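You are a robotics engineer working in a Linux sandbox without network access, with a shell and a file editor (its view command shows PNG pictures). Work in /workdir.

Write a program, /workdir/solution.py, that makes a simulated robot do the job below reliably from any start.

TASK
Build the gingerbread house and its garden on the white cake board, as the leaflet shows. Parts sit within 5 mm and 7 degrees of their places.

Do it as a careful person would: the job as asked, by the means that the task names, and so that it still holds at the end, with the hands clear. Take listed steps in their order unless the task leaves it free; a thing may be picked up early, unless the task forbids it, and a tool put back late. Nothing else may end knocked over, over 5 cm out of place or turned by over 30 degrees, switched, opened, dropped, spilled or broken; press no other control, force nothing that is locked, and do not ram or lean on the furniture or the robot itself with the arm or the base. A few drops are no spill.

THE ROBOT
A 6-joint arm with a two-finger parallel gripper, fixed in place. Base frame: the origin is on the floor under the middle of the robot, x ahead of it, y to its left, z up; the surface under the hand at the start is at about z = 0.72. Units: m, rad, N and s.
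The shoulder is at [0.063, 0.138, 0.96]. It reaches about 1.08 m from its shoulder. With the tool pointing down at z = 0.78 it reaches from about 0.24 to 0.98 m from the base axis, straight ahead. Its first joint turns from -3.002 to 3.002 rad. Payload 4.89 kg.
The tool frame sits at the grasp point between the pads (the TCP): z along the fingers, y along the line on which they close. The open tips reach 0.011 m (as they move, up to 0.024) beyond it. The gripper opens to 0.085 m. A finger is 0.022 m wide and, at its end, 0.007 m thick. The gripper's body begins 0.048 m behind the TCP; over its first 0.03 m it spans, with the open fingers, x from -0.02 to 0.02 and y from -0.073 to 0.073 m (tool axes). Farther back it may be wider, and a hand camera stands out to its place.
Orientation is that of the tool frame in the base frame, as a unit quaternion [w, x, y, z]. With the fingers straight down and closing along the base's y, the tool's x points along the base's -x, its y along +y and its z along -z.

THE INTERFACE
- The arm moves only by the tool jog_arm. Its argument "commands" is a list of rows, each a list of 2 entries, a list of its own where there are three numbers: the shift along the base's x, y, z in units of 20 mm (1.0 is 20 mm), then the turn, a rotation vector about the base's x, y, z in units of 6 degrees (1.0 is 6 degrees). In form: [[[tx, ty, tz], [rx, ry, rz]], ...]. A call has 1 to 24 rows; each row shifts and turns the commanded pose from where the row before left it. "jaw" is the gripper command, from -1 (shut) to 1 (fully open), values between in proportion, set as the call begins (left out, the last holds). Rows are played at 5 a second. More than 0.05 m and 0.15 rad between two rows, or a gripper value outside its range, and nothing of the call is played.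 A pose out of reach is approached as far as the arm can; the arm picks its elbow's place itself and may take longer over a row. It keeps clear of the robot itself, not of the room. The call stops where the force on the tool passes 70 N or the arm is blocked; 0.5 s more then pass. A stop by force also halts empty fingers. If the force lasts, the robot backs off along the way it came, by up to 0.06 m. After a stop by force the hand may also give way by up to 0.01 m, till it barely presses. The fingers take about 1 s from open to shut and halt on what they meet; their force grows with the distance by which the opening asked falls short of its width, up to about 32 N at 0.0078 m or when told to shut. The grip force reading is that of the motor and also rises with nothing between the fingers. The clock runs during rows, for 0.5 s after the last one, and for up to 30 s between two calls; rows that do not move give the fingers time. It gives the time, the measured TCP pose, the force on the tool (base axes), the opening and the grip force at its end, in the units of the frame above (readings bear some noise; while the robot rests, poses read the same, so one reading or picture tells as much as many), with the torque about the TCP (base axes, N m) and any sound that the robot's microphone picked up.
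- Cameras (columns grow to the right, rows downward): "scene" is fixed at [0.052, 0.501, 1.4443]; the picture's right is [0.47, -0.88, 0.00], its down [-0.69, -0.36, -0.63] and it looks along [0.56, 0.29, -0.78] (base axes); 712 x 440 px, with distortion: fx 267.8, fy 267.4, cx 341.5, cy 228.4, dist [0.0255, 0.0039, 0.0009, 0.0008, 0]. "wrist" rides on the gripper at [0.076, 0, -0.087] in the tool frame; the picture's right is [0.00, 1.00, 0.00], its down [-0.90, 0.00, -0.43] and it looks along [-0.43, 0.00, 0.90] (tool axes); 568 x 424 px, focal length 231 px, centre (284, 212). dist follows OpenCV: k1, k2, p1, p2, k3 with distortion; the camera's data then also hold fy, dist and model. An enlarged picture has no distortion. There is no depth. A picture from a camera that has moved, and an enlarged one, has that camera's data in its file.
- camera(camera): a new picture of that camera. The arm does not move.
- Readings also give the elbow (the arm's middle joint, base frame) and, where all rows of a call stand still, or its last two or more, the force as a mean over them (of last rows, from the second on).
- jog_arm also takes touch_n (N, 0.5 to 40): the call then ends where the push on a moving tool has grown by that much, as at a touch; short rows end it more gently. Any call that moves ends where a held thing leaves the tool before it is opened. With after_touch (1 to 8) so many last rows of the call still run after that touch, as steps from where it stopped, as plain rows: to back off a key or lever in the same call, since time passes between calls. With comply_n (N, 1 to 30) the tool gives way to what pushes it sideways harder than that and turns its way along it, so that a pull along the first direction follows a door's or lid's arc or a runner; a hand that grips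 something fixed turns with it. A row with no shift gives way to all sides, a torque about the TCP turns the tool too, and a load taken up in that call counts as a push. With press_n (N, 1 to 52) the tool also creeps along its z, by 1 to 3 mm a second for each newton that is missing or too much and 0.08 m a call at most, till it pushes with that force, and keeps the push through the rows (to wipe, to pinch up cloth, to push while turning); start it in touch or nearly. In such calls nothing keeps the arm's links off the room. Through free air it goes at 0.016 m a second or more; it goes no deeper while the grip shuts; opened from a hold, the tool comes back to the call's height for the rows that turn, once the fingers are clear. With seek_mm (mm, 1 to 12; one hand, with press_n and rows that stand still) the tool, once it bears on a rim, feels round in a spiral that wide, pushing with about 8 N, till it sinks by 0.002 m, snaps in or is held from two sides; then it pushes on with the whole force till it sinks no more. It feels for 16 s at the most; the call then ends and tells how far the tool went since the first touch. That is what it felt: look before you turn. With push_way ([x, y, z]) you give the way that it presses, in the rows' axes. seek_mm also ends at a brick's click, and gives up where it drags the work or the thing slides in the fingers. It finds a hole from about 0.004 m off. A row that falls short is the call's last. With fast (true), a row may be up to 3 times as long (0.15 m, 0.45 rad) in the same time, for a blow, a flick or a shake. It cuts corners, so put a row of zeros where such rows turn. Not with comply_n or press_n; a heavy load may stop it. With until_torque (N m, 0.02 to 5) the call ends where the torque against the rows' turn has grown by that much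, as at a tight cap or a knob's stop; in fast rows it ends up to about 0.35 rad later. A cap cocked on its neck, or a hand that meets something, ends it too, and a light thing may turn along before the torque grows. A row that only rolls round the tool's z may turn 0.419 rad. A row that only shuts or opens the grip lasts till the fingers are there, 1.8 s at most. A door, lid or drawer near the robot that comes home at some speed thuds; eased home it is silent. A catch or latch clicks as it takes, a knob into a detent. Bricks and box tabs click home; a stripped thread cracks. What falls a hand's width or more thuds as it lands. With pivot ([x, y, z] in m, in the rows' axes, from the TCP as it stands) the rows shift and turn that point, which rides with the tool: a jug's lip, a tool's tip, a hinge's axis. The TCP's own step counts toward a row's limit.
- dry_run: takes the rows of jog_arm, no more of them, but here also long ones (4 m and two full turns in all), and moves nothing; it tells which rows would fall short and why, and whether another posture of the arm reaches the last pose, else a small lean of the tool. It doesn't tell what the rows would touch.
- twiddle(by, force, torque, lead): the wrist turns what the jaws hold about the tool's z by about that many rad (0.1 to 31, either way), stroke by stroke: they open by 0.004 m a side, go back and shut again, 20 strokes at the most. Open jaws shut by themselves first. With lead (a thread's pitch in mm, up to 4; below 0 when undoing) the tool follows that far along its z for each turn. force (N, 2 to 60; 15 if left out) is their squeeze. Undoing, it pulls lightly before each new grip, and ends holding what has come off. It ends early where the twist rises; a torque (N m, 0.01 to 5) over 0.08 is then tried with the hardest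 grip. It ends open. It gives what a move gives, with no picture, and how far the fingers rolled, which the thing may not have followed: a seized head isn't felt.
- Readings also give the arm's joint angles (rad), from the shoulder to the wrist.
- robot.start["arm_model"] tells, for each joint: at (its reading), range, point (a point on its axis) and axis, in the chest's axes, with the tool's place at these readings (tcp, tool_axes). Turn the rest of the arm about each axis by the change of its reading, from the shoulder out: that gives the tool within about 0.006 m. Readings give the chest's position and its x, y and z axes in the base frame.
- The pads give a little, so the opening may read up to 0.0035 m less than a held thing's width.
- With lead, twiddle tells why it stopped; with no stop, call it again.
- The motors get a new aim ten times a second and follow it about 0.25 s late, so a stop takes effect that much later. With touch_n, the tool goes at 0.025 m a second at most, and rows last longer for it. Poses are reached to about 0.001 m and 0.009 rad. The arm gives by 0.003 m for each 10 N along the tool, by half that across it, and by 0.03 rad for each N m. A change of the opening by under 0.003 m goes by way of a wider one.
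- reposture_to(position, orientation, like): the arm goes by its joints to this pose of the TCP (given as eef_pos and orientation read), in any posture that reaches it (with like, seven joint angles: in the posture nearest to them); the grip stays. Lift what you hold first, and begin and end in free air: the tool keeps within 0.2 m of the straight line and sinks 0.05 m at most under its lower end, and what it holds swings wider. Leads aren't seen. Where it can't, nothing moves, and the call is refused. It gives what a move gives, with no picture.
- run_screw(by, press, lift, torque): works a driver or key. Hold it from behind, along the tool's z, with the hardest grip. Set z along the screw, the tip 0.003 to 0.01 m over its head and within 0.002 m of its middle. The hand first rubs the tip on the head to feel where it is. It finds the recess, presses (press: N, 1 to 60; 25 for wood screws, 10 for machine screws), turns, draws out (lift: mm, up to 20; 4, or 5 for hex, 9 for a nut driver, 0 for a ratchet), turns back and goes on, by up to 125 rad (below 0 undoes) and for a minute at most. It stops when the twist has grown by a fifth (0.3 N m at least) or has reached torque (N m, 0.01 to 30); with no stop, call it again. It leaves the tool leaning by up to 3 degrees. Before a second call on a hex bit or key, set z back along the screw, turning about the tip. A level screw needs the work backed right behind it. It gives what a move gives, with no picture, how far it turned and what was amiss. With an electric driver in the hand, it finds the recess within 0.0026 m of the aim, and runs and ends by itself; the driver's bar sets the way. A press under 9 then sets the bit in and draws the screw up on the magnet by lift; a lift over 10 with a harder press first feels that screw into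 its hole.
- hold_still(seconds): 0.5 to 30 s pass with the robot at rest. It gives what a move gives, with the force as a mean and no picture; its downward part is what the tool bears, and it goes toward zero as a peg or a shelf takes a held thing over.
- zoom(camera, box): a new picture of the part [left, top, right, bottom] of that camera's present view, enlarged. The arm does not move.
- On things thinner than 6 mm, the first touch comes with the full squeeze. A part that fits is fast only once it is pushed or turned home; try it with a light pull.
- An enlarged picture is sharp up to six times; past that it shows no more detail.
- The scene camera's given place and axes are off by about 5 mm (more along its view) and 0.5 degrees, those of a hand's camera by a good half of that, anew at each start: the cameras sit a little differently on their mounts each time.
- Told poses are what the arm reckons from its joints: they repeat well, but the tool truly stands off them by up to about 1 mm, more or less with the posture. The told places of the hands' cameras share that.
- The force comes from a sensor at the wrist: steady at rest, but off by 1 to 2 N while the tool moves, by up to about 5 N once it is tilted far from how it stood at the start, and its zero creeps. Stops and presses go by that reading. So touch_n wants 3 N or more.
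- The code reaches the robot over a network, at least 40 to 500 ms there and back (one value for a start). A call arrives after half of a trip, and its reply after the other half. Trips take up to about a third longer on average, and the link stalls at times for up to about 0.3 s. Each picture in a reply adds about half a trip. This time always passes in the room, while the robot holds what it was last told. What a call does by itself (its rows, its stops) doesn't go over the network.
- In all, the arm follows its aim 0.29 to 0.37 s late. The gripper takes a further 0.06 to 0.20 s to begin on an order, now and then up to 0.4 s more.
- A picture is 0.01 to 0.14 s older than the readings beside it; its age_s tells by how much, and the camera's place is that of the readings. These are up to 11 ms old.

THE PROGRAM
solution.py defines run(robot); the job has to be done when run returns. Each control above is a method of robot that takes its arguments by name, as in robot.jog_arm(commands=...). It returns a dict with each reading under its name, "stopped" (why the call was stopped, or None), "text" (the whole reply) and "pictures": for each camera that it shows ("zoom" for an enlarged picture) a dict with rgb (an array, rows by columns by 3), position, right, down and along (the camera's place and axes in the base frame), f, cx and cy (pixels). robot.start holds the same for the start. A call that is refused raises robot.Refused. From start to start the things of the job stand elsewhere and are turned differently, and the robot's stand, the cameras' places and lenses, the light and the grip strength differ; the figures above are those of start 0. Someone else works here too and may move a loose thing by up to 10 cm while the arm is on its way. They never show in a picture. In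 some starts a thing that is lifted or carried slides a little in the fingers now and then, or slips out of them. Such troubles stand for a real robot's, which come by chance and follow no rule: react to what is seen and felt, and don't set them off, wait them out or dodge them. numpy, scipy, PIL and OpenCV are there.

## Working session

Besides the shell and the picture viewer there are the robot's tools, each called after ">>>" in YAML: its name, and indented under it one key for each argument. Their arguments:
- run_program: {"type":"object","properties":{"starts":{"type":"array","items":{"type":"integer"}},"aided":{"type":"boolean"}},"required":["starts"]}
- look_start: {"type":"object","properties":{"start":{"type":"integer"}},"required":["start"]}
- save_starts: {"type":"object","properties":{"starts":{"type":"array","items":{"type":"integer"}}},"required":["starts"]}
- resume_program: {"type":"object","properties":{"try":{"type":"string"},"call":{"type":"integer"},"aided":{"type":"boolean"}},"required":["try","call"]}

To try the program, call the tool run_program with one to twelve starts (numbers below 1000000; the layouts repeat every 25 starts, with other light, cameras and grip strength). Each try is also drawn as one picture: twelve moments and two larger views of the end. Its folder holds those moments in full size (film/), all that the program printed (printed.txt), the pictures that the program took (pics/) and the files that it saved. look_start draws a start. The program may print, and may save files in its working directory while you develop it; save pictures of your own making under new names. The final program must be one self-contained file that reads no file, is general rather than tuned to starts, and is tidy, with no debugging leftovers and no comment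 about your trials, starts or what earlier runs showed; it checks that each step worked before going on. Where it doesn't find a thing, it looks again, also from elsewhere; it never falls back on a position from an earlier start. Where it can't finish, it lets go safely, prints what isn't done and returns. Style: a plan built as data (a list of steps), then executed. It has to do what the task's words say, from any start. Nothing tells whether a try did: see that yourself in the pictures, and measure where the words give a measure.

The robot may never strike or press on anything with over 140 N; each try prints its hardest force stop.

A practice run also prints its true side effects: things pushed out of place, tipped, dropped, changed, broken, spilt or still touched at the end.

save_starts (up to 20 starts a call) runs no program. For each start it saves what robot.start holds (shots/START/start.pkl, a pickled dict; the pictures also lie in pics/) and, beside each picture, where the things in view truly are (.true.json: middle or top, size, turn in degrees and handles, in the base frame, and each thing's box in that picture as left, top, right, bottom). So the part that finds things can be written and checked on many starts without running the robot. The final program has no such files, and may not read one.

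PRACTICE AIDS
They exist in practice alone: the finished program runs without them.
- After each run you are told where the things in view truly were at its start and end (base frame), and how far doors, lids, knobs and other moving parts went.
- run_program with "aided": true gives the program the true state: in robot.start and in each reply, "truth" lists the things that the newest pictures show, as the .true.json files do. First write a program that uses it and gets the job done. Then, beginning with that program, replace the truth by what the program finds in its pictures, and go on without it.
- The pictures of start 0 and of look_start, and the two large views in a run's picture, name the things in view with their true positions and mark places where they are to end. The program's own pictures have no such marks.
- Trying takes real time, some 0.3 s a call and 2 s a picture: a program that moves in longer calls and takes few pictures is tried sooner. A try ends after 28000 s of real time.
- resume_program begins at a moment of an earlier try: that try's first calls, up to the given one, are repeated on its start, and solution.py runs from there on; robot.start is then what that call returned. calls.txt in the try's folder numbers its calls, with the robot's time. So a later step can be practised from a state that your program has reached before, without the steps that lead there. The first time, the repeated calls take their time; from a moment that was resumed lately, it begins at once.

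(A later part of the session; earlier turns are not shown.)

```bash
cd /workdir; cat src/i_hand.py src/j_job.py
```

```text
# ---------------------------------------------------------------- taking and setting down

ALONG, ACROSS, BOTH = np.array([1, 0]), np.array([0, 1]), np.array([1, 1])      # level ways, as the pads lie
FEELERS = np.array([(1, 0), (-1, 0), (0, 1), (0, -1), (2, 0), (-2, 0), (1, 1), (-1, -1), (1, -1), (-1, 1),
                    (0, 2), (0, -2)])


@dataclass
class Load:
    """What the hand holds."""
    shape: Shape
    pinch: Pinch
    pose: np.ndarray        # in the tool's frame
    source: np.ndarray      # where it was taken from
    grasp: np.ndarray       # the tool's pose there

    @property
    def points(self):
        return carry(self.pose, self.shape.sketch)

    @property
    def room(self):
        return with_sag(self.points)


def free_ways(shape, height):
    """The ways in which a part that has landed so high may be off; a tree tip has two ledges that tell."""
    if shape is TIP and 0.015 < height < 0.04:
        return ALONG if height > 26.5 * MM else ACROSS
    return BOTH


class Handler(Surveyor):
    """Takes parts and sets them down."""

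    def __init__(self, robot):
        super().__init__(robot)
        self.load = None

    @property
    def held(self):
        return Thing(self.load.shape, self.arm.pose @ self.load.pose)

    @property
    def ways(self):
        """The level directions along the pads, towards the camera, and across them."""
        across = unit(self.arm.aim[:3, 1] * (1, 1, 0))
        return np.array([np.cross(UP, across), across])

    def tool_for(self, pose):
        return pose @ inverse(self.load.pose)

    def holds(self, pinch):
        return self.arm.squeeze > 1.2 and self.arm.opening > pinch.width - 3.5 * MM

    def take(self, thing, transfer):
        arm, scene, pinch = self.arm, self.scene, transfer.pinch
        back = shift(0, 0, -stand_off(thing.shape, transfer))
        arm.ready(pinch.open)
        self.travel(thing.pose @ transfer.hold @ back)
        view = arm.picture(np.vstack([thing.corners, disc(thing.middle, 0.025)]))
        turns = (2, 0.2, 2) if thing.standing else (1, 1, 2)
        found = refit(scene, thing, [view], slack_of((1.5, 2, 0.4), turns), (4, 3, 1.5, 0.6))
        if found.merit < 0.25 and found.share < 0.5:
            raise Trouble("its part was not under the hand")
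        thing.pose = nearest_spin(thing.shape, found.pose, thing.pose)
        grasp = thing.pose @ transfer.hold
        arm.follow([grasp @ back])
        if arm.go(grasp, 4 * MM, touch_n=5):
            if np.linalg.norm(step_between(arm.pose, grasp)[:3]) > 2.5 * MM:
                arm.go(grasp @ back, 0.01)
                raise Trouble("the fingers met something")
            arm.follow([moved(arm.aim, 0.7 * MM * UP)])
        arm.grip(pinch.shut)
        if arm.crash or not self.holds(pinch) or arm.opening > pinch.width + 3 * MM:
            thing.state = "broken" if arm.crash else "loose"
            arm.grip(pinch.open)
            arm.go(grasp @ back, 0.01)
            raise Trouble("the fingers did not get hold of its part")
        hold = nudged(transfer.hold, offset(grasp, arm.pose) * (1, 0, 1, 0, 1, 0))      # the pads centre the part
        scene.parts.remove(thing)
        self.load = Load(thing.shape, pinch, inverse(hold), thing.pose, arm.pose)
        lift = Obstacles(scene).lift_to_clear(thing.shape, thing.pose)
        if arm.go(moved(arm.aim, (lift + HOVER) * UP), 5 * MM):
            raise Trouble(arm.stopped)

    def sight_load(self, goal, radius, doubt):
        """A picture of the load and of so much round its goal; mends the load's pose in the hand."""
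        arm, load = self.arm, self.load
        if not self.holds(load.pinch):
            raise Trouble("its part slipped out of the fingers")
        view = arm.picture(np.vstack([self.held.corners, disc(goal[:3, 3], radius)]), 1.12)
        found = fit_held(self.scene, self.held, load.pinch, view, doubt)
        if found.good(0.35, 8):
            load.pose = inverse(arm.pose) @ found.pose
        return view

    def hidden(self, view, but=None):
        """The scene's mask, with the load."""
        mask = self.scene.hidden(view, but)
        if self.load:
            outline = view.silhouette(self.load.shape.solids, view.tool @ self.load.pose)
            mask |= cv2.dilate(outline, np.ones((7, 7), np.uint8))
        return {view: mask}

    def vantage(self, pose):
        """A shift from a pose of the load that bares what is under it to the camera, if there is room for one."""
        tool, obstacles = self.tool_for(pose), Obstacles(self.scene)
        along, across = unit(tool[:3, :2].T * (1, 1, 0))
        for by in (toward * along + aside * across for toward in (0.012, 0) for aside in (0.013, -0.013)):
            if obstacles.clear(line(tool, moved(tool, by), 3 * MM), self.arm.opening, self.load.points, 3 * MM):
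                return by
        return np.zeros(3)

    def lower(self, pose, stride=1.2 * MM, touch_n=3):
        """Moves the load gently to a pose and rests there; returns whether it touched something on the way."""
        tool = self.tool_for(pose)
        stopped = self.arm.follow(line(self.arm.aim, tool, stride, 0.02) + [tool] * 2, touch_n=touch_n)
        if not self.holds(self.load.pinch):
            raise Trouble("its part slipped out of the fingers")
        return bool(stopped)

    def steer(self, pose, ways, point=(0, 0, 0)):
        """Brings the load to a pose, and a point of it exactly so in those ways; returns False at a touch.

        The joints stick on small moves, so each correction comes with a run-up.
        """
        if self.lower(pose, 4 * MM, 4):
            return False
        arm, axes = self.arm, np.vstack([self.ways * ways[:, None], UP])
        for _ in range(4):
            miss = axes @ (carry(pose, point) - carry(self.held.pose, point))
            if (abs(miss) < np.array([0.3, 0.3, 0.7]) * MM).all():
                break
            mended = moved(arm.aim, 0.8 * miss @ axes)
            arm.follow([moved(mended, 3 * MM * axes.sum(0))] + [mended] * 3)
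            arm.aim = self.tool_for(pose)
        return True

    def height_over(self, goal):
        return self.held.pose[2, 3] - goal[2, 3]

    def tuck_in(self, goal, lift):
        """Leads a long biscuit into its slot: one corner first, slid to the slot's end, and then the other."""
        arm, half, obstacles = self.arm, self.load.shape.half_base, Obstacles(self.scene)

        def corner(end, along, height, tilt):
            raised = goal @ shift(end * along * MM, 0, (SLOT_DEEP + height) * MM)
            return pivoted(raised, (end * half, 0, 0), turn(0, end * tilt * DEG, 0))

        end = max((1, -1), key=lambda end: obstacles.room(self.tool_for(corner(end, 1.2, -2, 3)), arm.opening))
        if lift > 2 * SLOT_DEEP * MM:       # a wall has to pass between the gables first
            if not self.steer(moved(goal, (lift + MM) * UP), BOTH) or self.lower(corner(end, 0, 4, 0), 1.7 * MM):
                return False
        if not self.steer(corner(end, -1.2, 2, 3), BOTH, (end * half, 0, 0)):
            return False
        arm.follow([arm.aim] * 4)
        free = arm.force[2]
        if self.lower(corner(end, -1.2, -2, 3), 0.8 * MM) or arm.force[2] > free + 1.8:
            return False
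        way = [arm.aim] + [self.tool_for(corner(end, *stage))
                           for stage in ((0.9, -2, 3), (0.9, -2, 0), (0.9, -4, 0), (0, -4, 0))]
        arm.follow([pose for a, b in zip(way, way[1:]) for pose in line(a, b, MM, 0.012)] + way[-1:] * 2)
        return arm.force[2] < free + 4 and self.lower(moved(goal, -3 * MM * UP)) and self.height_over(goal) < 3 * MM

    def feel_in(self, goal, lift, socket):
        """Lowers the load to its goal; where it lands on a rim, it is raised, set a little aside and tried again."""
        shape = self.load.shape
        spots, ways, hover, ledge = [np.zeros(3)], BOTH, lift + MM, np.inf
        while spots:
            spot = spots.pop(0)
            if not self.steer(moved(goal, spot + hover * UP), ways * bool(socket)):
                return False
            touched = (self.lower(moved(goal, spot + (hover - 5.5 * MM) * UP), 0.6 * MM)
                       or self.lower(moved(goal, spot - 5 * MM * UP)))
            height = self.height_over(goal)
            if height < np.clip(socket / 2, 3 * MM, 6 * MM):
                return touched or not socket
            if height < ledge - 3 * MM and socket:
                ways, stride = free_ways(shape, height), (0.75 if shape.flat else 1.3) * MM
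                spots = [spot + stride * feeler @ self.ways for feeler in FEELERS if (feeler * ways == feeler).all()]
                if shape is LOLLIPOP and abs(height - socket) < 5 * MM:
                    self.slide_along_sight(height - socket)
                    spots.insert(0, spot)
                ledge = self.height_over(goal)
            hover = ledge + 2.5 * MM
            self.arm.go(moved(self.arm.aim, 2.5 * MM * UP))
        return False

    def slide_along_sight(self, lower):
        """The load's foot was felt to be so much lower than thought: it is farther along the camera's line of sight."""
        pose = self.held.pose
        sight = pose[:3, 3] - carry(self.arm.pose, CAMERA[:3, 3])
        self.load.pose = inverse(self.arm.pose) @ moved(pose, sight * lower / -sight[2])

    def release(self):
        """Opens the fingers and draws them back; returns the thing that was held."""
        arm, load, thing = self.arm, self.load, self.held
        self.scene.parts.append(thing)
        self.load = None
        arm.grip(load.pinch.open)
        back = stand_off(load.shape, Transfer(load.pinch, inverse(load.pose), thing.pose, 0))
        arm.go(arm.aim @ shift(0, 0, -back), 8 * MM)
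        return thing

    def put_back(self):
        """Sets the load down where it was taken, with the hand as it stood then."""
        load = self.load

        def place():
            pose = load.grasp @ load.pose
            lowest = [carry(each, load.shape.corners)[:, 2].min() for each in (load.source, pose)]
            return pose if load.shape is LOLLIPOP else moved(pose, (lowest[0] - lowest[1]) * UP)

        lift = Obstacles(self.scene).lift_to_clear(load.shape, place())
        self.travel(self.tool_for(moved(place(), (lift + HOVER) * UP)), load.room)
        self.sight_load(load.source, 0.03, "bumped")
        if not self.feel_in(place(), lift + 3 * MM, RAIL_HIGH * Thing(load.shape, load.source).standing):
            self.lower(moved(self.held.pose, -0.03 * UP))
        self.release().pose = load.source

    def recover(self):
        """After trouble: gets the hand empty and free."""
        arm = self.arm
        if self.load and not arm.follow([arm.aim]) and self.holds(self.load.pinch):
            with suppress(Trouble):
                self.put_back()
        if self.load and self.holds(self.load.pinch):
            with suppress(Trouble):
                self.lower(moved(self.held.pose, -0.3 * UP), 3 * MM)
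        if self.load:
            self.lose(self.release())


# ---------------------------------------------------------------- the job

OUT_OF_REACH = "no part for it can be found and reached"
SECOND_TRIES = np.array([(0, 0), (0, 0), (0.8, 0.7), (-0.8, -0.7), (0.8, -0.7), (-0.8, 0.7)]) * MM


class Builder(Handler):
    """Carries out the steps."""

    def __init__(self, robot):
        super().__init__(robot)
        self.done, self.begun, self.stops = {}, set(), Counter()

    def goal_of(self, step):
        return (self.done[step.over].pose if step.over else self.scene.board) @ step.place

    def build(self, step):
        """Gets a part into the step's place; returns None, or why it could not."""
        if not all(name in self.done for name in step.needs):
            return "what it rests on is not there"
        troubles = []
        while len(troubles) < 12 and troubles.count(OUT_OF_REACH) < 3:
            try:
                if self.attempt(step):
                    return None
                troubles.append("its part did not come to sit right")
            except (Trouble, self.arm.robot.Refused) as trouble:
                troubles.append(str(trouble))
                with suppress(Trouble, self.arm.robot.Refused):
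                    self.recover()
        return troubles[-1]

    def attempt(self, step):
        """Takes a part to the step's place, or to a stop on the way there; returns whether the step is done."""
        if step in self.begun and self.scene.missing(step.shape) and self.found_in_place(step):
            return True
        thing, transfer = self.choose(step)
        final = error_of(step.shape, transfer.goal, self.goal_of(step))[0] < MM
        self.take(thing, transfer)
        if final:
            self.begun.add(step)
            return self.check(step, self.insert(step, transfer.goal))
        self.stops[step] += 1
        self.park(transfer.goal)
        return False

    def found_in_place(self, step):
        """Whether a part that was lost from sight sits in the step's place after all."""
        self.scene.parts.append(Thing(step.shape, self.goal_of(step)))
        return self.check(step, self.scene.parts[-1])

    def choose(self, step):
        """A loose part for the step, freshly seen, and the way to take it."""
        scene, goal = self.scene, self.goal_of(step)
        if not scene.loose(step.shape) and scene.missing(step.shape):
            self.hunt([], [step.shape])
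        for thing in sorted(scene.loose(step.shape), key=lambda part: (
                np.linalg.norm(part.middle - goal[:3, 3]) > 0.1, np.linalg.norm(part.middle - AXIS))):
            found, _ = self.sight(thing, slack_of((4, 4, 1), (0.7, 0.7, 5) if thing.standing else 5), 0.6)
            if found.merit < 0.5:
                self.lose(thing)
                raise Trouble("its part was not where it had been")
            thing.pose = squared(step.shape, found.pose)
            planner = Planner(scene, thing)
            direct = self.stops[step] >= 2 and planner.best_transfer(thing.pose, goal)
            transfer = direct or planner.next_transfer(thing.pose, goal)
            if transfer:
                return thing, transfer
        raise Trouble(OUT_OF_REACH)

    def squared_to(self, goal):
        """The goal as spun to suit the load, if the hand has room there."""
        goal = nearest_spin(self.load.shape, goal, self.held.pose)
        if Obstacles(self.scene).room(self.tool_for(goal), self.load.pinch.open) < -2 * MM:
            raise Trouble("its part sat askew in the fingers")
        return goal

    def park(self, goal):
        """Sets the load down on the pink board."""
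        load = self.load
        lift = Obstacles(self.scene).lift_to_clear(load.shape, goal)
        self.travel(self.tool_for(moved(goal, (lift + HOVER) * UP)), load.room)
        self.sight_load(goal, 0.05, "fresh")
        if not self.feel_in(self.squared_to(goal), lift + 3 * MM, 0.0):
            raise Trouble("its part could not be set down on the way")
        thing = self.release()
        thing.pose = settled(thing.shape, thing.pose)

    def insert(self, step, planned):
        """Brings the load into the step's place and lets go of it; returns the thing."""
        arm, load, long = self.arm, self.load, step.shape in (GABLE, WALL, FENCE)
        lift = Obstacles(self.scene).lift_to_clear(load.shape, planned)
        aside = self.vantage(moved(planned, (lift + 4 * MM) * UP)) if load.shape.flat else np.zeros(3)
        self.travel(self.tool_for(moved(planned, aside + (lift + HOVER) * UP)), load.room)
        goal = self.sight_goal(step, 0.09, "fresh")
        for count, nudge in enumerate(SECOND_TRIES if long else SECOND_TRIES[:2]):
            self.lower(moved(goal, aside + (lift + (4 if step.socket else 12) * MM) * UP), 4 * MM, 4)
            if step.socket or count:
                goal = self.sight_goal(step, 0.05, "bumped" if count else "slight")
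            if (self.tuck_in(moved(goal, nudge @ self.ways), lift) if long
                    else self.feel_in(goal, lift + 2 * MM * (not step.socket), step.socket)):
                return self.release()
            arm.go(moved(arm.aim, (lift + 8 * MM - self.height_over(goal)) * UP), 4 * MM)
        raise Trouble("its part would not go into its place")

    def sight_goal(self, step, radius, doubt):
        """Looks at the load and at its place in one picture, so that the camera's errors cancel; returns the goal."""
        view = self.sight_load(self.goal_of(step), radius, doubt)
        if not self.track_board(view, doubt != "slight"):
            view = self.arm.picture()
            found = self.sight_board(view, self.hidden(view))
            if found is None:
                raise Trouble("the cake board was not where it had been")
            far = np.linalg.norm(step_between(self.scene.board, found.pose) / slack_of(8, 3)) > 1
            self.scene.move_board(found.pose)
            if far:
                raise Trouble("the cake board had been moved")
            view = self.sight_load(self.goal_of(step), radius, "slight")
            self.track_board(view, True)
        if step.over:
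            foot = self.done[step.over]
            slack = slack_of((0.8, 0.8, 0.3), (0.2, 0.2, 1))
            found = refit(self.scene, foot, [view], slack, (2, 1, 0.4), self.hidden(view, foot))
            foot.pose = found.pose if found.good(0.5, 12) else foot.pose
        return self.squared_to(self.goal_of(step))

    def track_board(self, view, loosely):
        """Mends the cake board's pose from a view; returns False if it plainly is not where it was."""
        search = ((slack_of((2, 2, 0.6), (0.1, 0.1, 0.7)), (3, 1.5, 0.6), 3.5 * MM) if loosely
                  else (slack_of((0.8, 0.8, 0.5), (0.1, 0.1, 0.3)), (1.5, 0.6), 0))
        found = self.follow_board(view, self.hidden(view), *search)
        if found.good(0.6, 8):
            self.scene.move_board(found.pose)
        return found.sought < 30 or found.share > 0.6

    def check(self, step, thing):
        """Looks whether a part sits in the step's place, and notes it."""
        thing.pose, thing.state = nearest_spin(step.shape, self.goal_of(step), thing.pose), "placed"
        found, view = self.sight(thing, slack_of((1, 0.8, 1), (0.7, 1.5, 0.7)) if thing.standing else slack_of(2, 3), 0.6)
        self.track_board(view, True)
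        if sits_right(step.shape, found.pose, self.goal_of(step)) if found.merit > 0.42 else found.fill > 0.85:
            self.done[step.name] = thing
            return True
        thing.state = "loose"
        self.done.pop(step.name, None)
        if found.merit > 0.42:
            thing.pose = found.pose
        else:
            self.lose(thing)
        return False


def run(robot):
    builder = Builder(robot)
    try:
        builder.survey()
    except Trouble as trouble:
        print(f"Nothing is built: {trouble}.")
        return
    faults = {step: builder.build(step) for step in PLAN}
    for step, why in faults.items():
        if why:
            print(f"Not done: {step.name} ({why}).")
    if not any(faults.values()):
        print("The house and its garden are built.")
```

```bash
cd /workdir; cat dev/spy.py dev/mk.sh dev/ev.py dev/lib.py dev/st.py
```

```text
# ================================================================ SPY (development only)
import pickle, time, traceback, warnings
warnings.filterwarnings('ignore',message='Gimbal')
T0=time.time()
class Abort(Exception): pass
LOG=open('log.txt','w'); EVENTS=[]; STATE=dict(pic=0,calls=0,b=None)
def log(*a):
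    print(*a,file=LOG); LOG.flush()
def r3(v,k=1e3,n=1): return (np.asarray(v)*k).round(n).tolist()
def shw(T): return r3(T[:3,3]), np.degrees(Rotation.from_matrix(T[:3,:3]).as_euler('xyz')).round(1).tolist()
def dif(a,b,at=(0,0,0)):
    return r3(carry(b,at)-carry(a,at),1e3,2), np.degrees(step_between(a,b)[3:]).round(1).tolist()
def wrap(owner,name):
    def deco(f):
        old=getattr(owner,name) if isinstance(owner,type) else owner[name]
        def new(*a,**k): return f(old,*a,**k)
        if isinstance(owner,type): setattr(owner,name,new)
        else: owner[name]=new
        return new
    return deco
def snapshot(b):
    sc=b.scene; ld=getattr(b,'load',None)
    return dict(things=[(t.shape.name,t.pose.copy(),t.state) for t in list(sc.furniture.values())+sc.parts],wall=sc.wall,top=sc.top,
                seat=b.arm.lens.seat,mount=b.arm.lens.mount,white=b.arm.lens.white,calls=STATE['calls'],pic=STATE['pic'],aim=b.arm.aim,
                load=ld and (ld.shape.name,PINCHES[ld.shape].index(ld.pinch),ld.pose,ld.source))
def event(kind,**k):
    EVENTS.append(dict(kind=kind,**snapshot(STATE['b']),**k))
def dump(): pickle.dump(EVENTS,open('events.pkl','wb'))
@wrap(Surveyor,'__init__')
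def _(old,self,robot):
    STATE['b']=self; old(self,robot)
@wrap(Arm,'note')
def _(old,self,reply):
    old(self,reply)
    if reply is not self.robot.start: STATE['calls']+=1
    if STATE['calls']>1300 or time.time()-T0>6000: raise Abort('cap')
    for l in reply['text'].split('\n'):
        if 'heard' in l: log('      !!',l)
@wrap(Arm,'follow')
def _(old,self,poses,**o):
    r=old(self,poses,**o)
    if r and 'as much as was asked' not in r or r and o.get('touch_n')==5 or ('jaw' in o and o['jaw'] not in (1,-1) and self.squeeze>1): log('      c%d t%.0f follow'%(STATE['calls'],self.reply['clock']),len(poses),{k:(round((v+1)*42.5,1) if k=='jaw' else v) for k,v in o.items()},'z %.1f'%(self.pose[2,3]*1e3),'F',self.force.round(1).tolist(),'open %.1f sq %.1f'%(self.opening*1e3,self.squeeze),(r or '')[:90])
    return r
@wrap(Arm,'picture')
def _(old,self,*a,**k):
    v=old(self,*a,**k); STATE['pic']+=1; STATE['calls']+=1; v.index=STATE['pic']; v.call=STATE['calls']; v.opening=self.opening
    return v
def vinfo(views): return [(v.call,v.opening) for v in views]
@wrap(Surveyor,'survey')
def _(old,self):
    t=time.process_time()
    try: old(self)
    finally:
        sc=self.scene; log('SURVEY done c%d t%.0f cpu %.0f'%(STATE['calls'],self.arm.reply['clock'],time.process_time()-t),'seat',r3(offset(np.eye(4),self.arm.lens.seat)),'white',self.arm.lens.white.round(2),'missing',[s.name for s in KIT if sc.missing(s)],'wall',sc.wall is not None and shw(sc.wall))
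        for t in list(sc.furniture.values())+sc.parts: log('    ',t.shape.name,r3(t.middle),shw(t.pose)[1])
        event('survey'); dump()
@wrap(Surveyor,'search_round')
def _(old,self,point,radius):
    n=len(self.scene.parts); r=old(self,point,radius)
    log('   search_round c%d'%STATE['calls'],r3(point,1e3,0),round(radius,2),'found',[(p.shape.name,r3(p.middle,1e3,0)) for p in self.scene.parts[n:]],'leads',len(r)); return r
@wrap(Surveyor,'sight')
def _(old,self,thing,*a,**k):
    STATE['sighted']=old(self,thing,*a,**k); return STATE['sighted']
@wrap(globals(),'refit')
def _(old,scene,thing,views,slack,reaches,hidden=None,guesses=()):
    f=old(scene,thing,views,slack,reaches,hidden,guesses); m=f.merit
    if hidden is None or thing.state=='placed':
        log('   refit c%d'%views[0].call,thing.shape.name,'merit %.2f fill %.2f n %d/%d'%(m,f.fill,f.count,f.sought),'moved',*dif(thing.pose,f.pose,thing.shape.body))
        event('refit',name=thing.shape.name,views=vinfo(views),prior=thing.pose,fitted=f.pose,slack=slack,reaches=reaches)
    return f
@wrap(Planner,'next_transfer')
def _(old,self,start,goal,stops=2):
    t=time.process_time(); tr=old(self,start,goal,stops); thing=Thing(self.shape,start)
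    if stops==2:
        if tr:
            a,b=thing.pose@tr.hold,tr.goal@tr.hold
            log('   plan cpu %.1f'%(time.process_time()-t),'from',r3(thing.middle,1e3,0),'up %.2f'%thing.pose[2,2],'lean %.0f>%.0f cost %.2f'%(angle_between(a[:3,2],-UP)/DEG,angle_between(b[:3,2],-UP)/DEG,tr.cost),'hold',*shw(tr.hold),'PARK' if np.linalg.norm(tr.goal[:3,3]-goal[:3,3])>MM else '')
        else: log('   plan NONE cpu %.1f'%(time.process_time()-t)); event('noplan',name=thing.shape.name,prior=thing.pose,goal=goal)
    return tr
@wrap(globals(),'fit_held')
def _(old,*a,**k):
    f=old(*a,**k); STATE['fit']=f; return f
@wrap(globals(),'fit_board')
def _(old,*a,**k):
    f=old(*a,**k); STATE['fitb']=f; return f
@wrap(Handler,'steer')
def _(old,self,pose,ways,point=(0,0,0)):
    c=STATE['calls']; r=old(self,pose,ways,point)
    log('   steer c%d n %d'%(STATE['calls'],STATE['calls']-c),'miss',r3(np.vstack([self.ways,UP])@(carry(self.held.pose,point)-carry(pose,point)),1e3,2),'yaw %.2f'%(step_between(pose,self.held.pose)[5]/DEG),'F',self.arm.force.round(1).tolist(),'' if r else 'TOUCHED'); return r
@wrap(Handler,'lower')
def _(old,self,pose,*a,**k):
    r=old(self,pose,*a,**k); g=STATE.get('goal')
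    if g is not None and not (a and a[0]>3*MM): log('   lower c%d'%STATE['calls'],'TOUCH' if r else 'free','at',r3(np.vstack([self.ways,UP])@(self.held.pose[:3,3]-g[:3,3])),'F',self.arm.force.round(1).tolist(),'sq %.1f'%self.arm.squeeze)
    return r
@wrap(Handler,'tuck_in')
def _(old,self,goal,lift):
    STATE['goal']=goal; r=old(self,goal,lift); log('   TUCK',bool(r),'h %.1f'%(self.height_over(goal)*1e3),'F',self.arm.force.round(1).tolist()); STATE['goal']=None; return r
@wrap(Handler,'feel_in')
def _(old,self,goal,*a):
    STATE['goal']=goal; r=old(self,goal,*a); log('   FEEL',bool(r),'h %.1f'%(self.height_over(goal)*1e3)); STATE['goal']=None; return r
@wrap(Handler,'put_back')
def _(old,self):
    log('   PUTBACK c%d'%STATE['calls']); return old(self)
@wrap(Handler,'sight_load')
def _(old,self,*a,**k):
    ld=self.load; before=ld.pose; v=old(self,*a,**k); f=STATE['fit']; T=self.arm.pose
    log('   load c%d share %.2f n %d'%(v.call,f.share,f.count),'grip pt',r3(carry(ld.pose,ld.pinch.spots.mean(0))-carry(before,ld.pinch.spots.mean(0)),1e3,2),'turn(tool)',np.degrees(step_between(before,ld.pose)[3:]).round(1).tolist(),'foot(world)',dif(T@before,T@ld.pose)[0])
    event('load',name=ld.shape.name,views=vinfo([v]),prior=T@before,fitted=T@ld.pose)
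    return v
@wrap(Builder,'track_board')
def _(old,self,view,*a,**k):
    before=self.scene.board; r=old(self,view,*a,**k); f=STATE['fitb']
    log('   board c%d share %.2f n %d'%(view.call,f.share,f.count),*dif(before,self.scene.board),r)
    event('board',views=vinfo([view]),prior=before,fitted=self.scene.board)
    return r
@wrap(Handler,'release')
def _(old,self,*a,**k):
    st=STATE.get('step'); now=self.arm.pose@self.load.pose
    return old(self,*a,**k)
@wrap(Builder,'check')
def _(old,self,step,thing,*a,**k):
    r=old(self,step,thing,*a,**k); f=STATE['sighted'][0]; d,an=error_of(thing.shape,f.pose,self.goal_of(step))
    log('   CHECK',step.name,r,'%.1f mm %.1f deg'%(d*1e3,an/DEG),'merit %.2f'%f.merit,*shw(inverse(self.scene.board)@f.pose)); return r
@wrap(Builder,'attempt')
def _(old,self,step,*a,**k):
    STATE['step']=step
    log('STEP',step.name,'c%d t%.0f real %.0f'%(STATE['calls'],self.arm.reply['clock'],time.time()-T0)); event('attempt',step=step.name); dump()
    try: return old(self,step,*a,**k)
    except (Trouble,self.arm.robot.Refused) as e:
        log('   TROUBLE',type(e).__name__,e); raise
@wrap(Builder,'build')
def _(old,self,step):
    why=old(self,step)
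    if why:
        log('FAILED',step.name,why); STATE['fails']=STATE.get('fails',0)+1
        if STATE['fails']>2: raise Abort(step.name+': '+why)
    return why
@wrap(Surveyor,'hunt')
def _(old,self,leads,shapes):
    if STATE.get('step'): self.sweeps_left=min(self.sweeps_left,STATE.get('sweeps',0))
    return old(self,leads,shapes)
@wrap(globals(),'run')
def _(old,robot):
    t=time.time()
    try: old(robot)
    except Abort as e: log('ABORT',e); print('ABORT',e)
    except Exception:
        log(traceback.format_exc()); print(traceback.format_exc()[-400:])
    finally:
        log('END c%d t%.0f real %.0f'%(STATE['calls'],STATE['b'].arm.reply['clock'],time.time()-t)); event('end'); dump()
#!/bin/bash
# mk.sh exp.py : solution.py = src + experiment
cd /workdir; cat src/*.py "$@" > solution.py; python3 -c "import ast;ast.parse(open('/workdir/solution.py').read())"
"""ev.py RUN call [call...] : overlays of the fits at those calls"""
from lib import *
import pickle,sys,glob
from PIL import Image
NAMES={s.name:s for s in list(KIT)+[BOARD,RACK,MAT,LEAFLET]}
def rundir(r): return r if os.path.isdir(r) else sorted(glob.glob(f'/workdir/runs/{r}' if '_' in r else f'/workdir/runs/*_start{r}'))[-1]
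def events(r): return pickle.load(open(rundir(r)+'/events.pkl','rb'))
def scene_of(e):
    sc=Scene(); sc.top=e['top']; sc.wall=e['wall']; sc.clutter=0
    for n,p,placed in e['things']:
        sh=NAMES[n]
        if sh in KIT: sc.parts.append(Thing(sh,p,{True:'placed',False:'loose'}.get(placed,placed)))
        else: sc.furniture[sh]=Thing(sh,p)
    return sc
def lens_of(e):
    l=Lens(); l.seat,l.mount,l.white=e['seat'],e['mount'],e['white']; return l
@lru_cache(None)
def picfiles(d):
    calls=[int(l.split()[0]) for l in open(d+'/calls.txt') if l.split()[-1] in ('zoom','camera')]
    files=sorted((f for f in glob.glob(d+'/pics/*.png') if not os.path.basename(f).startswith('000_')),key=lambda f:int(os.path.basename(f).split('_')[0]))
    if len(calls)!=len(files): print('pictures',len(files),'calls',len(calls))
    return dict(zip(calls,files))
def view_of(r,call,lens,opening=0.085):
    p=picfiles(rundir(r))[call]; d=json.load(open(p[:-4]+'.json'))
    d['rgb']=np.array(Image.open(p).convert('RGB')); v=View(d,lens,opening); v.call=call; return v
def nearest(E,call): 
    return min(E,key=lambda e:abs(e['calls']-call))
def outline(im,v,shape,pose,col,z=1):
    eye=carry(inverse(pose),v.pose[:3,3])
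    for s in shape.solids:
        a,b=s.rim(eye)
        for p,q in zip(v.project(carry(pose,a)),v.project(carry(pose,b))):
            cv2.line(im,tuple(np.clip(p*z*8,-3e4,3e4).astype(int)),tuple(np.clip(q*z*8,-3e4,3e4).astype(int)),col,1,cv2.LINE_AA,3)
def bright(v): return float(np.clip(150/np.percentile(v.rgb.mean(2),75),1,3))
def picture(r,call,E=None,z=1):
    E=E or events(r); es=[e for e in E if any(c==call for c,_ in e.get('views',[]))]
    e=es[0] if es else nearest(E,call); op=dict(e.get('views',[])).get(call,0.085)
    v=view_of(r,call,lens_of(e),op); sc=scene_of(e); marks=[]; pose=np.eye(4)
    if es and 'name' in e:
        sh=NAMES[e['name']]; pose=e['fitted']; th=next((t for t in sc.parts if np.allclose(t.pose,e['prior'])),None)
        marks=outline_marks(v,sh.solids,pose,2.5,sc.hidden(v,th) if th else v.hand,floor_under(sc,th) if th else -np.inf)
    im=overlay(v,marks,pose,gain=bright(v),z=z)
    if es and 'name' in e and len(sum([list(m.weights) for m in marks],[]))<25: outline(im,v,sh,pose,(255,0,255),z)
    cv2.putText(im,str(call),(4,16),0,0.55,(0,0,0),3); cv2.putText(im,str(call),(4,16),0,0.55,(255,255,255),1)
    return im
if __name__=='__main__':
    r=sys.argv[1]; E=events(r); ims=[picture(r,int(c),E) for c in sys.argv[2:]]
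    vis.mosaic(ims,'/workdir/pics/m.png',2 if len(ims) in (2,4) else 3,True,scale=1 if len(ims)<=4 else 0.8)
import glob,sys,os
sys.path.insert(0,'/workdir/dev')
_src=''.join(open(p).read() for p in sorted(glob.glob('/workdir/src/*.py')))
open('/workdir/dev/_built.py','w').write(_src)
from _built import *
import vis,json,time
def overlay(view,marks_or_none,pose,solids=None,gain=1.4,z=2):
    im=cv2.resize(np.clip(view.rgb[:,:,::-1]*gain,0,255).astype(np.uint8),None,fx=z,fy=z,interpolation=cv2.INTER_LINEAR)
    for c in cv2.findContours(view.hand,cv2.RETR_LIST,cv2.CHAIN_APPROX_NONE)[0]: cv2.polylines(im,[c*z],True,(255,128,0),1)
    for m in marks_or_none:
        u=view.project(carry(pose,m.points)); e=m.errors(pose)
        for p,w,ee in zip(u,m.weights,e):
            cv2.circle(im,(int(p[0]*z),int(p[1]*z)),1,(0,255,0) if w>0 and abs(ee)<1.2 else (0,255,255) if w>0 else (0,0,255),-1)
    return im
def show(T): return (T[:3,3]*1e3).round(2).tolist(), np.degrees(Rotation.from_matrix(T[:3,:3]).as_euler('xyz')).round(2).tolist()
"""st.py RUNPREFIX [filter] [-a]: one line per attempt that was not smooth (-a: all)"""
import sys,glob,re
args=[a for a in sys.argv[1:] if a!='-a']; every='-a' in sys.argv
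flt=args[1] if len(args)>1 else ''
for d in sorted(glob.glob(f'/workdir/runs/{args[0]}*')):
    txt=open(d+'/log.txt').read(); smooth=0; tag=d.split('start')[-1]
    for blk in txt.split('\nSTEP ')[1:]:
        L=blk.split('\n'); name,c0=re.match(r'(.*) c(\d+)',L[0]).groups()
        if not re.search(flt,name): continue
        out=[]; rough=False; n=0
        for l in L[1:]:
            m=re.search(r'lean (\d+)>(\d+)',l)
            if m: out.append('%s>%s%s'%(*m.groups(),'P' if 'PARK' in l else ''))
            m=re.search(r'load c(\d+) share (\S+) n \d+ grip pt \[(.*?)\] turn\(tool\) \[(.*?)\]',l)
            if m and len([o for o in out if o.startswith('L')])<1:
                g=[float(x) for x in m.group(3).split(',')]; t=[float(x) for x in m.group(4).split(',')]
                out.append('L%s(%s|%s)'%(m.group(1),' '.join('%.1f'%x for x in g),m.group(4).replace(',',''))); rough|=max(map(abs,g))>2.2 or max(map(abs,t))>4
            m=re.search(r'lower c\d+ TOUCH at \[(.*?)\]',l)
            if m: out.append('@%.1f'%float(m.group(1).split(',')[2])); n+=1
            if 'TOUCHED' in l: out.append('steerT')
            m=re.search(r'(TUCK|FEEL) False h (\S+)',l)
            if m: out.append('X'+m.group(2)); rough=True
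            m=re.search(r'CHECK .* (True|False) (\S+) mm (\S+) deg',l)
            if m: out.append('%s %s/%s'%(m.group(1)[0],m.group(2),m.group(3))); rough|=m.group(1)=='False'
            if 'TROUBLE' in l: out.append('TR:'+l.split('Trouble',1)[-1][:40]); rough=True
            if '!!' in l: out.append(l.strip()[:50]); rough=True
            if 'PUTBACK' in l: out.append('PB')
        if every or rough or n>1: print(tag,'c'+c0,name.replace('lollipop','lol').replace('right','R').replace('left','L').replace('tree ',''),*out)
        else: smooth+=1
    print(tag,'smooth',smooth,*[l[:90] for l in txt.split('\n') if l.startswith(('ABORT','END','Traceback','FAILED'))])
```

```bash
cd /workdir/dev; cp -r ../src ../old/src_031; python3 ev.py 632 421 442; grep -n "gumdrop" ../runs/031_start632/log.txt | head -60
```

```text
5:   search_round c53 [419.0, 392.0, 720.0] 0.14 found [('yellow gumdrop', [421.0, 309.0, 729.0])] leads 0
14:     red gumdrop [657.0, 206.6, 739.2] [0.1, -0.1, -45.1]
26:     purple gumdrop [757.0, 469.0, 729.7] [-0.0, 0.0, -45.6]
27:     orange gumdrop [525.2, 193.3, 729.7] [0.0, -0.4, -45.2]
29:     yellow gumdrop [421.2, 308.7, 729.5] [-0.2, 0.5, -0.3]
252:STEP red gumdrop c413 t816 real 961
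253:   refit c415 red gumdrop merit 0.00 fill 0.00 n 0/54 moved [-0.0, -0.0, -0.0] [127.5, 127.1, 0.2]
256:STEP red gumdrop c419 t826 real 969
258:STEP red gumdrop c419 t826 real 969
260:STEP red gumdrop c419 t826 real 969
262:FAILED red gumdrop no part for it can be found and reached
263:STEP yellow gumdrop c419 t826 real 969
264:   refit c421 yellow gumdrop merit 0.39 fill 0.85 n 27/51 moved [0.39, -0.06, 0.06] [0.1, 0.6, 0.3]
265:   refit c423 yellow gumdrop merit 0.44 fill 0.72 n 24/34 moved [-0.04, -0.1, 0.08] [-1.5, 0.4, -0.0]
266:   refit c425 yellow gumdrop merit 0.59 fill 1.00 n 27/40 moved [0.79, 0.27, 0.12] [-0.1, 1.2, 0.0]
268:   refit c429 yellow gumdrop merit 0.00 fill 0.00 n 0/106 moved [0.0, 0.0, 0.0] [0.0, 0.0, -0.0]
270:STEP yellow gumdrop c429 t846 real 989
271:   refit c432 yellow gumdrop merit 0.00 fill 0.00 n 0/51 moved [0.0, 0.0, 0.0] [0.0, 0.0, -0.0]
275:STEP yellow gumdrop c440 t865 real 1007
277:STEP yellow gumdrop c440 t865 real 1007
279:STEP yellow gumdrop c440 t865 real 1007
281:FAILED yellow gumdrop no part for it can be found and reached
282:STEP orange gumdrop c440 t865 real 1007
283:   refit c442 orange gumdrop merit 0.41 fill 0.98 n 25/52 moved [0.59, -0.61, 0.02] [1.2, 0.5, -0.1]
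284:   refit c444 orange gumdrop merit 0.45 fill 0.77 n 25/37 moved [0.39, -0.86, 0.05] [-0.8, 1.6, 0.2]
285:   refit c446 orange gumdrop merit 0.39 fill 0.98 n 17/35 moved [0.9, -0.38, 0.04] [-0.6, 0.4, 0.2]
286:   search_round c450 [525.0, 193.0, 730.0] 0.12 found [('orange gumdrop', [526.0, 192.0, 730.0])] leads 0
288:STEP orange gumdrop c450 t883 real 1026
289:   refit c452 orange gumdrop merit 0.44 fill 0.94 n 28/52 moved [-0.39, 0.2, -0.02] [1.1, 0.2, 0.0]
290:   refit c454 orange gumdrop merit 0.48 fill 0.82 n 25/37 moved [-0.45, 0.26, 0.09] [-1.2, 0.9, -0.0]
291:   refit c456 orange gumdrop merit 0.41 fill 0.97 n 19/37 moved [-0.1, 0.38, -0.01] [-0.8, 0.5, 0.2]
292:   search_round c460 [526.0, 192.0, 730.0] 0.12 found [('orange gumdrop', [526.0, 193.0, 730.0])] leads 0
294:STEP orange gumdrop c460 t901 real 1043
295:   refit c462 orange gumdrop merit 0.39 fill 0.94 n 25/52 moved [-0.41, -0.12, 0.0] [1.0, 0.6, -0.0]
296:   refit c464 orange gumdrop merit 0.48 fill 0.82 n 25/37 moved [-0.26, -0.65, 0.08] [-1.1, 0.9, 0.1]
297:   refit c466 orange gumdrop merit 0.44 fill 0.97 n 20/37 moved [-0.24, 0.25, -0.02] [-0.9, 0.3, 0.3]
301:STEP orange gumdrop c474 t927 real 1066
303:STEP orange gumdrop c474 t927 real 1066
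305:STEP orange gumdrop c474 t927 real 1066
307:FAILED orange gumdrop no part for it can be found and reached
308:ABORT orange gumdrop: no part for it can be found and reached
```

View /workdir/pics/m.png

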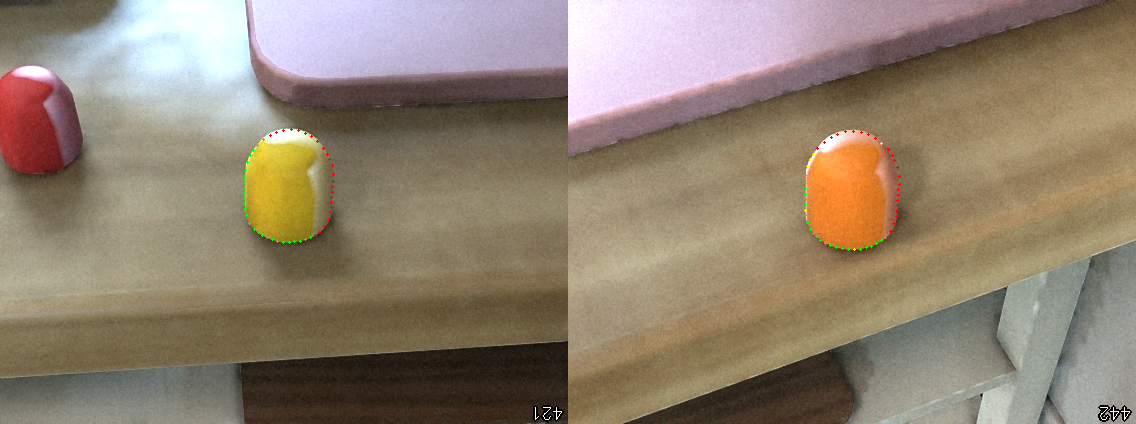

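```bash
cd /workdir/dev; python3 ev.py 633 605; cp ../pics/m.png ../pics/m1.png; python3 ev.py 635 507; cp ../pics/m.png ../pics/m2.png; python3 -c "
import cv2,numpy as np
a=cv2.imread('/workdir/pics/m1.png');b=cv2.imread('/workdir/pics/m2.png');print(a.shape,b.shape)
cv2.imwrite('/workdir/pics/m.png',np.hstack([a[:,:a.shape[1]//3],b[:,:b.shape[1]//3]]))"; grep -n "gumdrop" ../runs/031_start633/log.txt | head -80; cat vis.py | head -40
```

```text
(424, 1704, 3) (424, 1704, 3)
6:   search_round c58 [766.0, 175.0, 720.0] 0.14 found [('purple gumdrop', [860.0, 117.0, 730.0])] leads 0
15:     yellow gumdrop [782.3, 170.2, 730.1] [-0.2, -0.3, -44.8]
19:     orange gumdrop [723.0, 228.8, 738.9] [0.2, -0.2, -44.8]
26:     red gumdrop [923.5, 264.3, 730.3] [0.2, -0.1, -44.3]
30:     purple gumdrop [859.5, 117.3, 729.6] [-0.1, 0.0, 0.1]
303:STEP red gumdrop c510 t1053 real 1238
304:   refit c512 red gumdrop merit 0.93 fill 1.00 n 52/52 moved [-0.89, -0.89, -0.18] [-1.1, 1.4, -0.5]
306:   refit c516 red gumdrop merit 0.96 fill 1.00 n 106/106 moved [-0.14, -0.01, -0.07] [0.7, 0.2, -0.1]
312:STEP red gumdrop c529 t1089 real 1272
313:   refit c531 red gumdrop merit 0.00 fill 0.00 n 0/24 moved [0.0, 0.0, 0.0] [0.0, -0.0, -0.0]
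316:   CHECK red gumdrop False 0.8 mm 0.0 deg merit 0.00 [-22.0, -50.5, -5.6] [0.0, -0.0, -0.1]
318:STEP red gumdrop c535 t1098 real 1281
319:   refit c537 red gumdrop merit 0.00 fill 0.00 n 0/26 moved [0.0, 0.0, 0.0] [0.0, 0.0, -0.0]
322:   CHECK red gumdrop False 0.3 mm 0.0 deg merit 0.00 [-21.8, -50.3, -5.0] [0.0, -0.0, -0.0]
324:STEP red gumdrop c541 t1107 real 1290
325:   refit c543 red gumdrop merit 0.00 fill 0.00 n 0/26 moved [0.0, -0.0, -0.0] [-0.0, -0.0, 0.0]
328:   CHECK red gumdrop False 0.3 mm 0.0 deg merit 0.00 [-22.3, -49.9, -4.9] [-0.0, 0.0, 0.0]
330:FAILED red gumdrop no part for it can be found and reached
331:STEP yellow gumdrop c547 t1116 real 1299
332:   refit c549 yellow gumdrop merit 0.83 fill 1.00 n 46/51 moved [-1.78, -1.37, -0.1] [0.0, 0.7, -0.3]
334:   refit c553 yellow gumdrop merit 0.84 fill 1.00 n 91/104 moved [0.03, -0.16, 0.07] [-0.2, 0.5, -0.3]
346:   refit c575 yellow gumdrop merit 0.73 fill 1.00 n 23/27 moved [0.03, 0.31, 0.1] [-0.0, 0.2, -0.1]
348:   CHECK yellow gumdrop True 0.2 mm 0.2 deg merit 0.73 [21.9, -50.0, -4.8] [-0.0, 0.2, 45.1]
349:STEP orange gumdrop c575 t1163 real 1348
350:   refit c577 orange gumdrop merit 0.74 fill 1.00 n 42/52 moved [-0.63, -0.73, -0.19] [0.9, 0.4, 0.2]
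352:   refit c581 orange gumdrop merit 0.66 fill 1.00 n 66/94 moved [-0.32, -0.15, 0.04] [-0.1, 0.3, -0.1]
362:   refit c601 orange gumdrop merit 0.46 fill 0.88 n 17/26 moved [0.3, 0.16, 0.12] [-0.0, 0.2, -0.0]
363:   refit c603 orange gumdrop merit 0.72 fill 0.88 n 19/19 moved [0.56, 0.27, -0.11] [0.0, 0.2, 0.0]
365:   CHECK orange gumdrop True 0.2 mm 0.2 deg merit 0.72 [-22.0, -88.1, -5.1] [-0.0, 0.2, 44.7]
366:STEP purple gumdrop c603 t1209 real 1396
367:   refit c605 purple gumdrop merit 0.35 fill 0.53 n 36/49 moved [-1.34, -1.09, 0.06] [0.5, 1.1, -0.3]
368:   refit c607 purple gumdrop merit 0.30 fill 0.54 n 31/50 moved [-1.02, -1.02, 0.1] [0.7, 1.7, 0.2]
369:   refit c609 purple gumdrop merit 0.28 fill 0.51 n 31/50 moved [-1.13, -0.85, 0.1] [1.0, 1.3, 0.1]
370:   search_round c613 [860.0, 117.0, 730.0] 0.12 found [('purple gumdrop', [859.0, 117.0, 730.0])] leads 0
372:STEP purple gumdrop c613 t1222 real 1408
373:   refit c615 purple gumdrop merit 0.41 fill 0.64 n 35/49 moved [-0.27, -0.09, 0.02] [0.5, 0.7, -0.3]
374:   refit c617 purple gumdrop merit 0.33 fill 0.52 n 34/48 moved [-0.19, -0.08, 0.09] [0.6, 1.5, 0.1]
375:   refit c619 purple gumdrop merit 0.36 fill 0.53 n 38/50 moved [-0.22, -0.1, 0.06] [1.1, 1.0, 0.2]
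379:STEP purple gumdrop c627 t1236 real 1422
381:STEP purple gumdrop c627 t1236 real 1422
383:STEP purple gumdrop c627 t1236 real 1422
385:FAILED purple gumdrop no part for it can be found and reached
import json,numpy as np,cv2,glob,os
def load(path):
    d=json.load(open(path.replace('.png','.json')))
    for k in ('position','right','down','along'): d[k]=np.array(d[k],float)
    d['rgb']=cv2.imread(path)[:,:,::-1].copy()
    return d
def mosaic(paths,out,cols=3,rot=False,gain=1.0,scale=1.0):
    ims=[cv2.imread(p) if isinstance(p,str) else p for p in paths]
    if rot: ims=[cv2.rotate(i,cv2.ROTATE_180) for i in ims]
    if scale!=1: ims=[cv2.resize(i,None,fx=scale,fy=scale,interpolation=cv2.INTER_CUBIC if scale>1 else cv2.INTER_AREA) for i in ims]
    h=max(i.shape[0] for i in ims); w=max(i.shape[1] for i in ims)
    rows=(len(ims)+cols-1)//cols
    W=np.zeros((rows*h,cols*w,3),np.uint8)
    for k,i in enumerate(ims):
        W[(k//cols)*h:(k//cols)*h+i.shape[0],(k%cols)*w:(k%cols)*w+i.shape[1]]=np.clip(i*float(gain),0,255)
    cv2.imwrite(out,W)
def proj(d,P):
    q=np.asarray(P)-d['position']; z=q@d['along']
    return np.stack([d['cx']+d['f']*(q@d['right'])/z, d['cy']+d['f']*(q@d['down'])/z],-1)
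def rectify(d,o,ex,ey,xr,yr,res,off=-0.5):
    xs=np.arange(xr[0],xr[1],res); ys=np.arange(yr[1],yr[0],-res)
    P=o+xs[None,:,None]*ex+ys[:,None,None]*ey
    uv=(proj(d,P)+off).astype(np.float32)
    return cv2.remap(d['rgb'][:,:,::-1],uv[...,0],uv[...,1],cv2.INTER_CUBIC)
def grid(im,xr,yr,res,step=0.01):
    im=im.copy(); g=im.copy()
    for x in np.arange(np.ceil(xr[0]/step)*step,xr[1],step):
        c=int(round((x-xr[0])/res)); cv2.line(g,(c,0),(c,im.shape[0]),(0,255,255),1); cv2.putText(im,'%d'%round(x*1e3),(c+1,12),0,0.4,(0,0,255),1)
    for y in np.arange(np.ceil(yr[0]/step)*step,yr[1],step):
        c=int(round((yr[1]-y)/res)); cv2.line(g,(0,c),(im.shape[1],c),(0,255,255),1); cv2.putText(im,'%d'%round(y*1e3),(0,c-1),0,0.4,(0,0,255),1)
    return cv2.addWeighted(im,0.7,g,0.3,0)
from scipy.spatial.transform import Rotation as Rot
H0=np.array([-2.74,1.34,-2.04,1.58,2.87,1.59])/1e3
def corrected(p,h=H0):
    v=load(p); R=np.c_[v['right'],v['down'],v['along']]
    v['position']=v['position']+R@h[:3]; R=R@Rot.from_rotvec(h[3:]).as_matrix()
    v['right'],v['down'],v['along']=R.T
    return v
```

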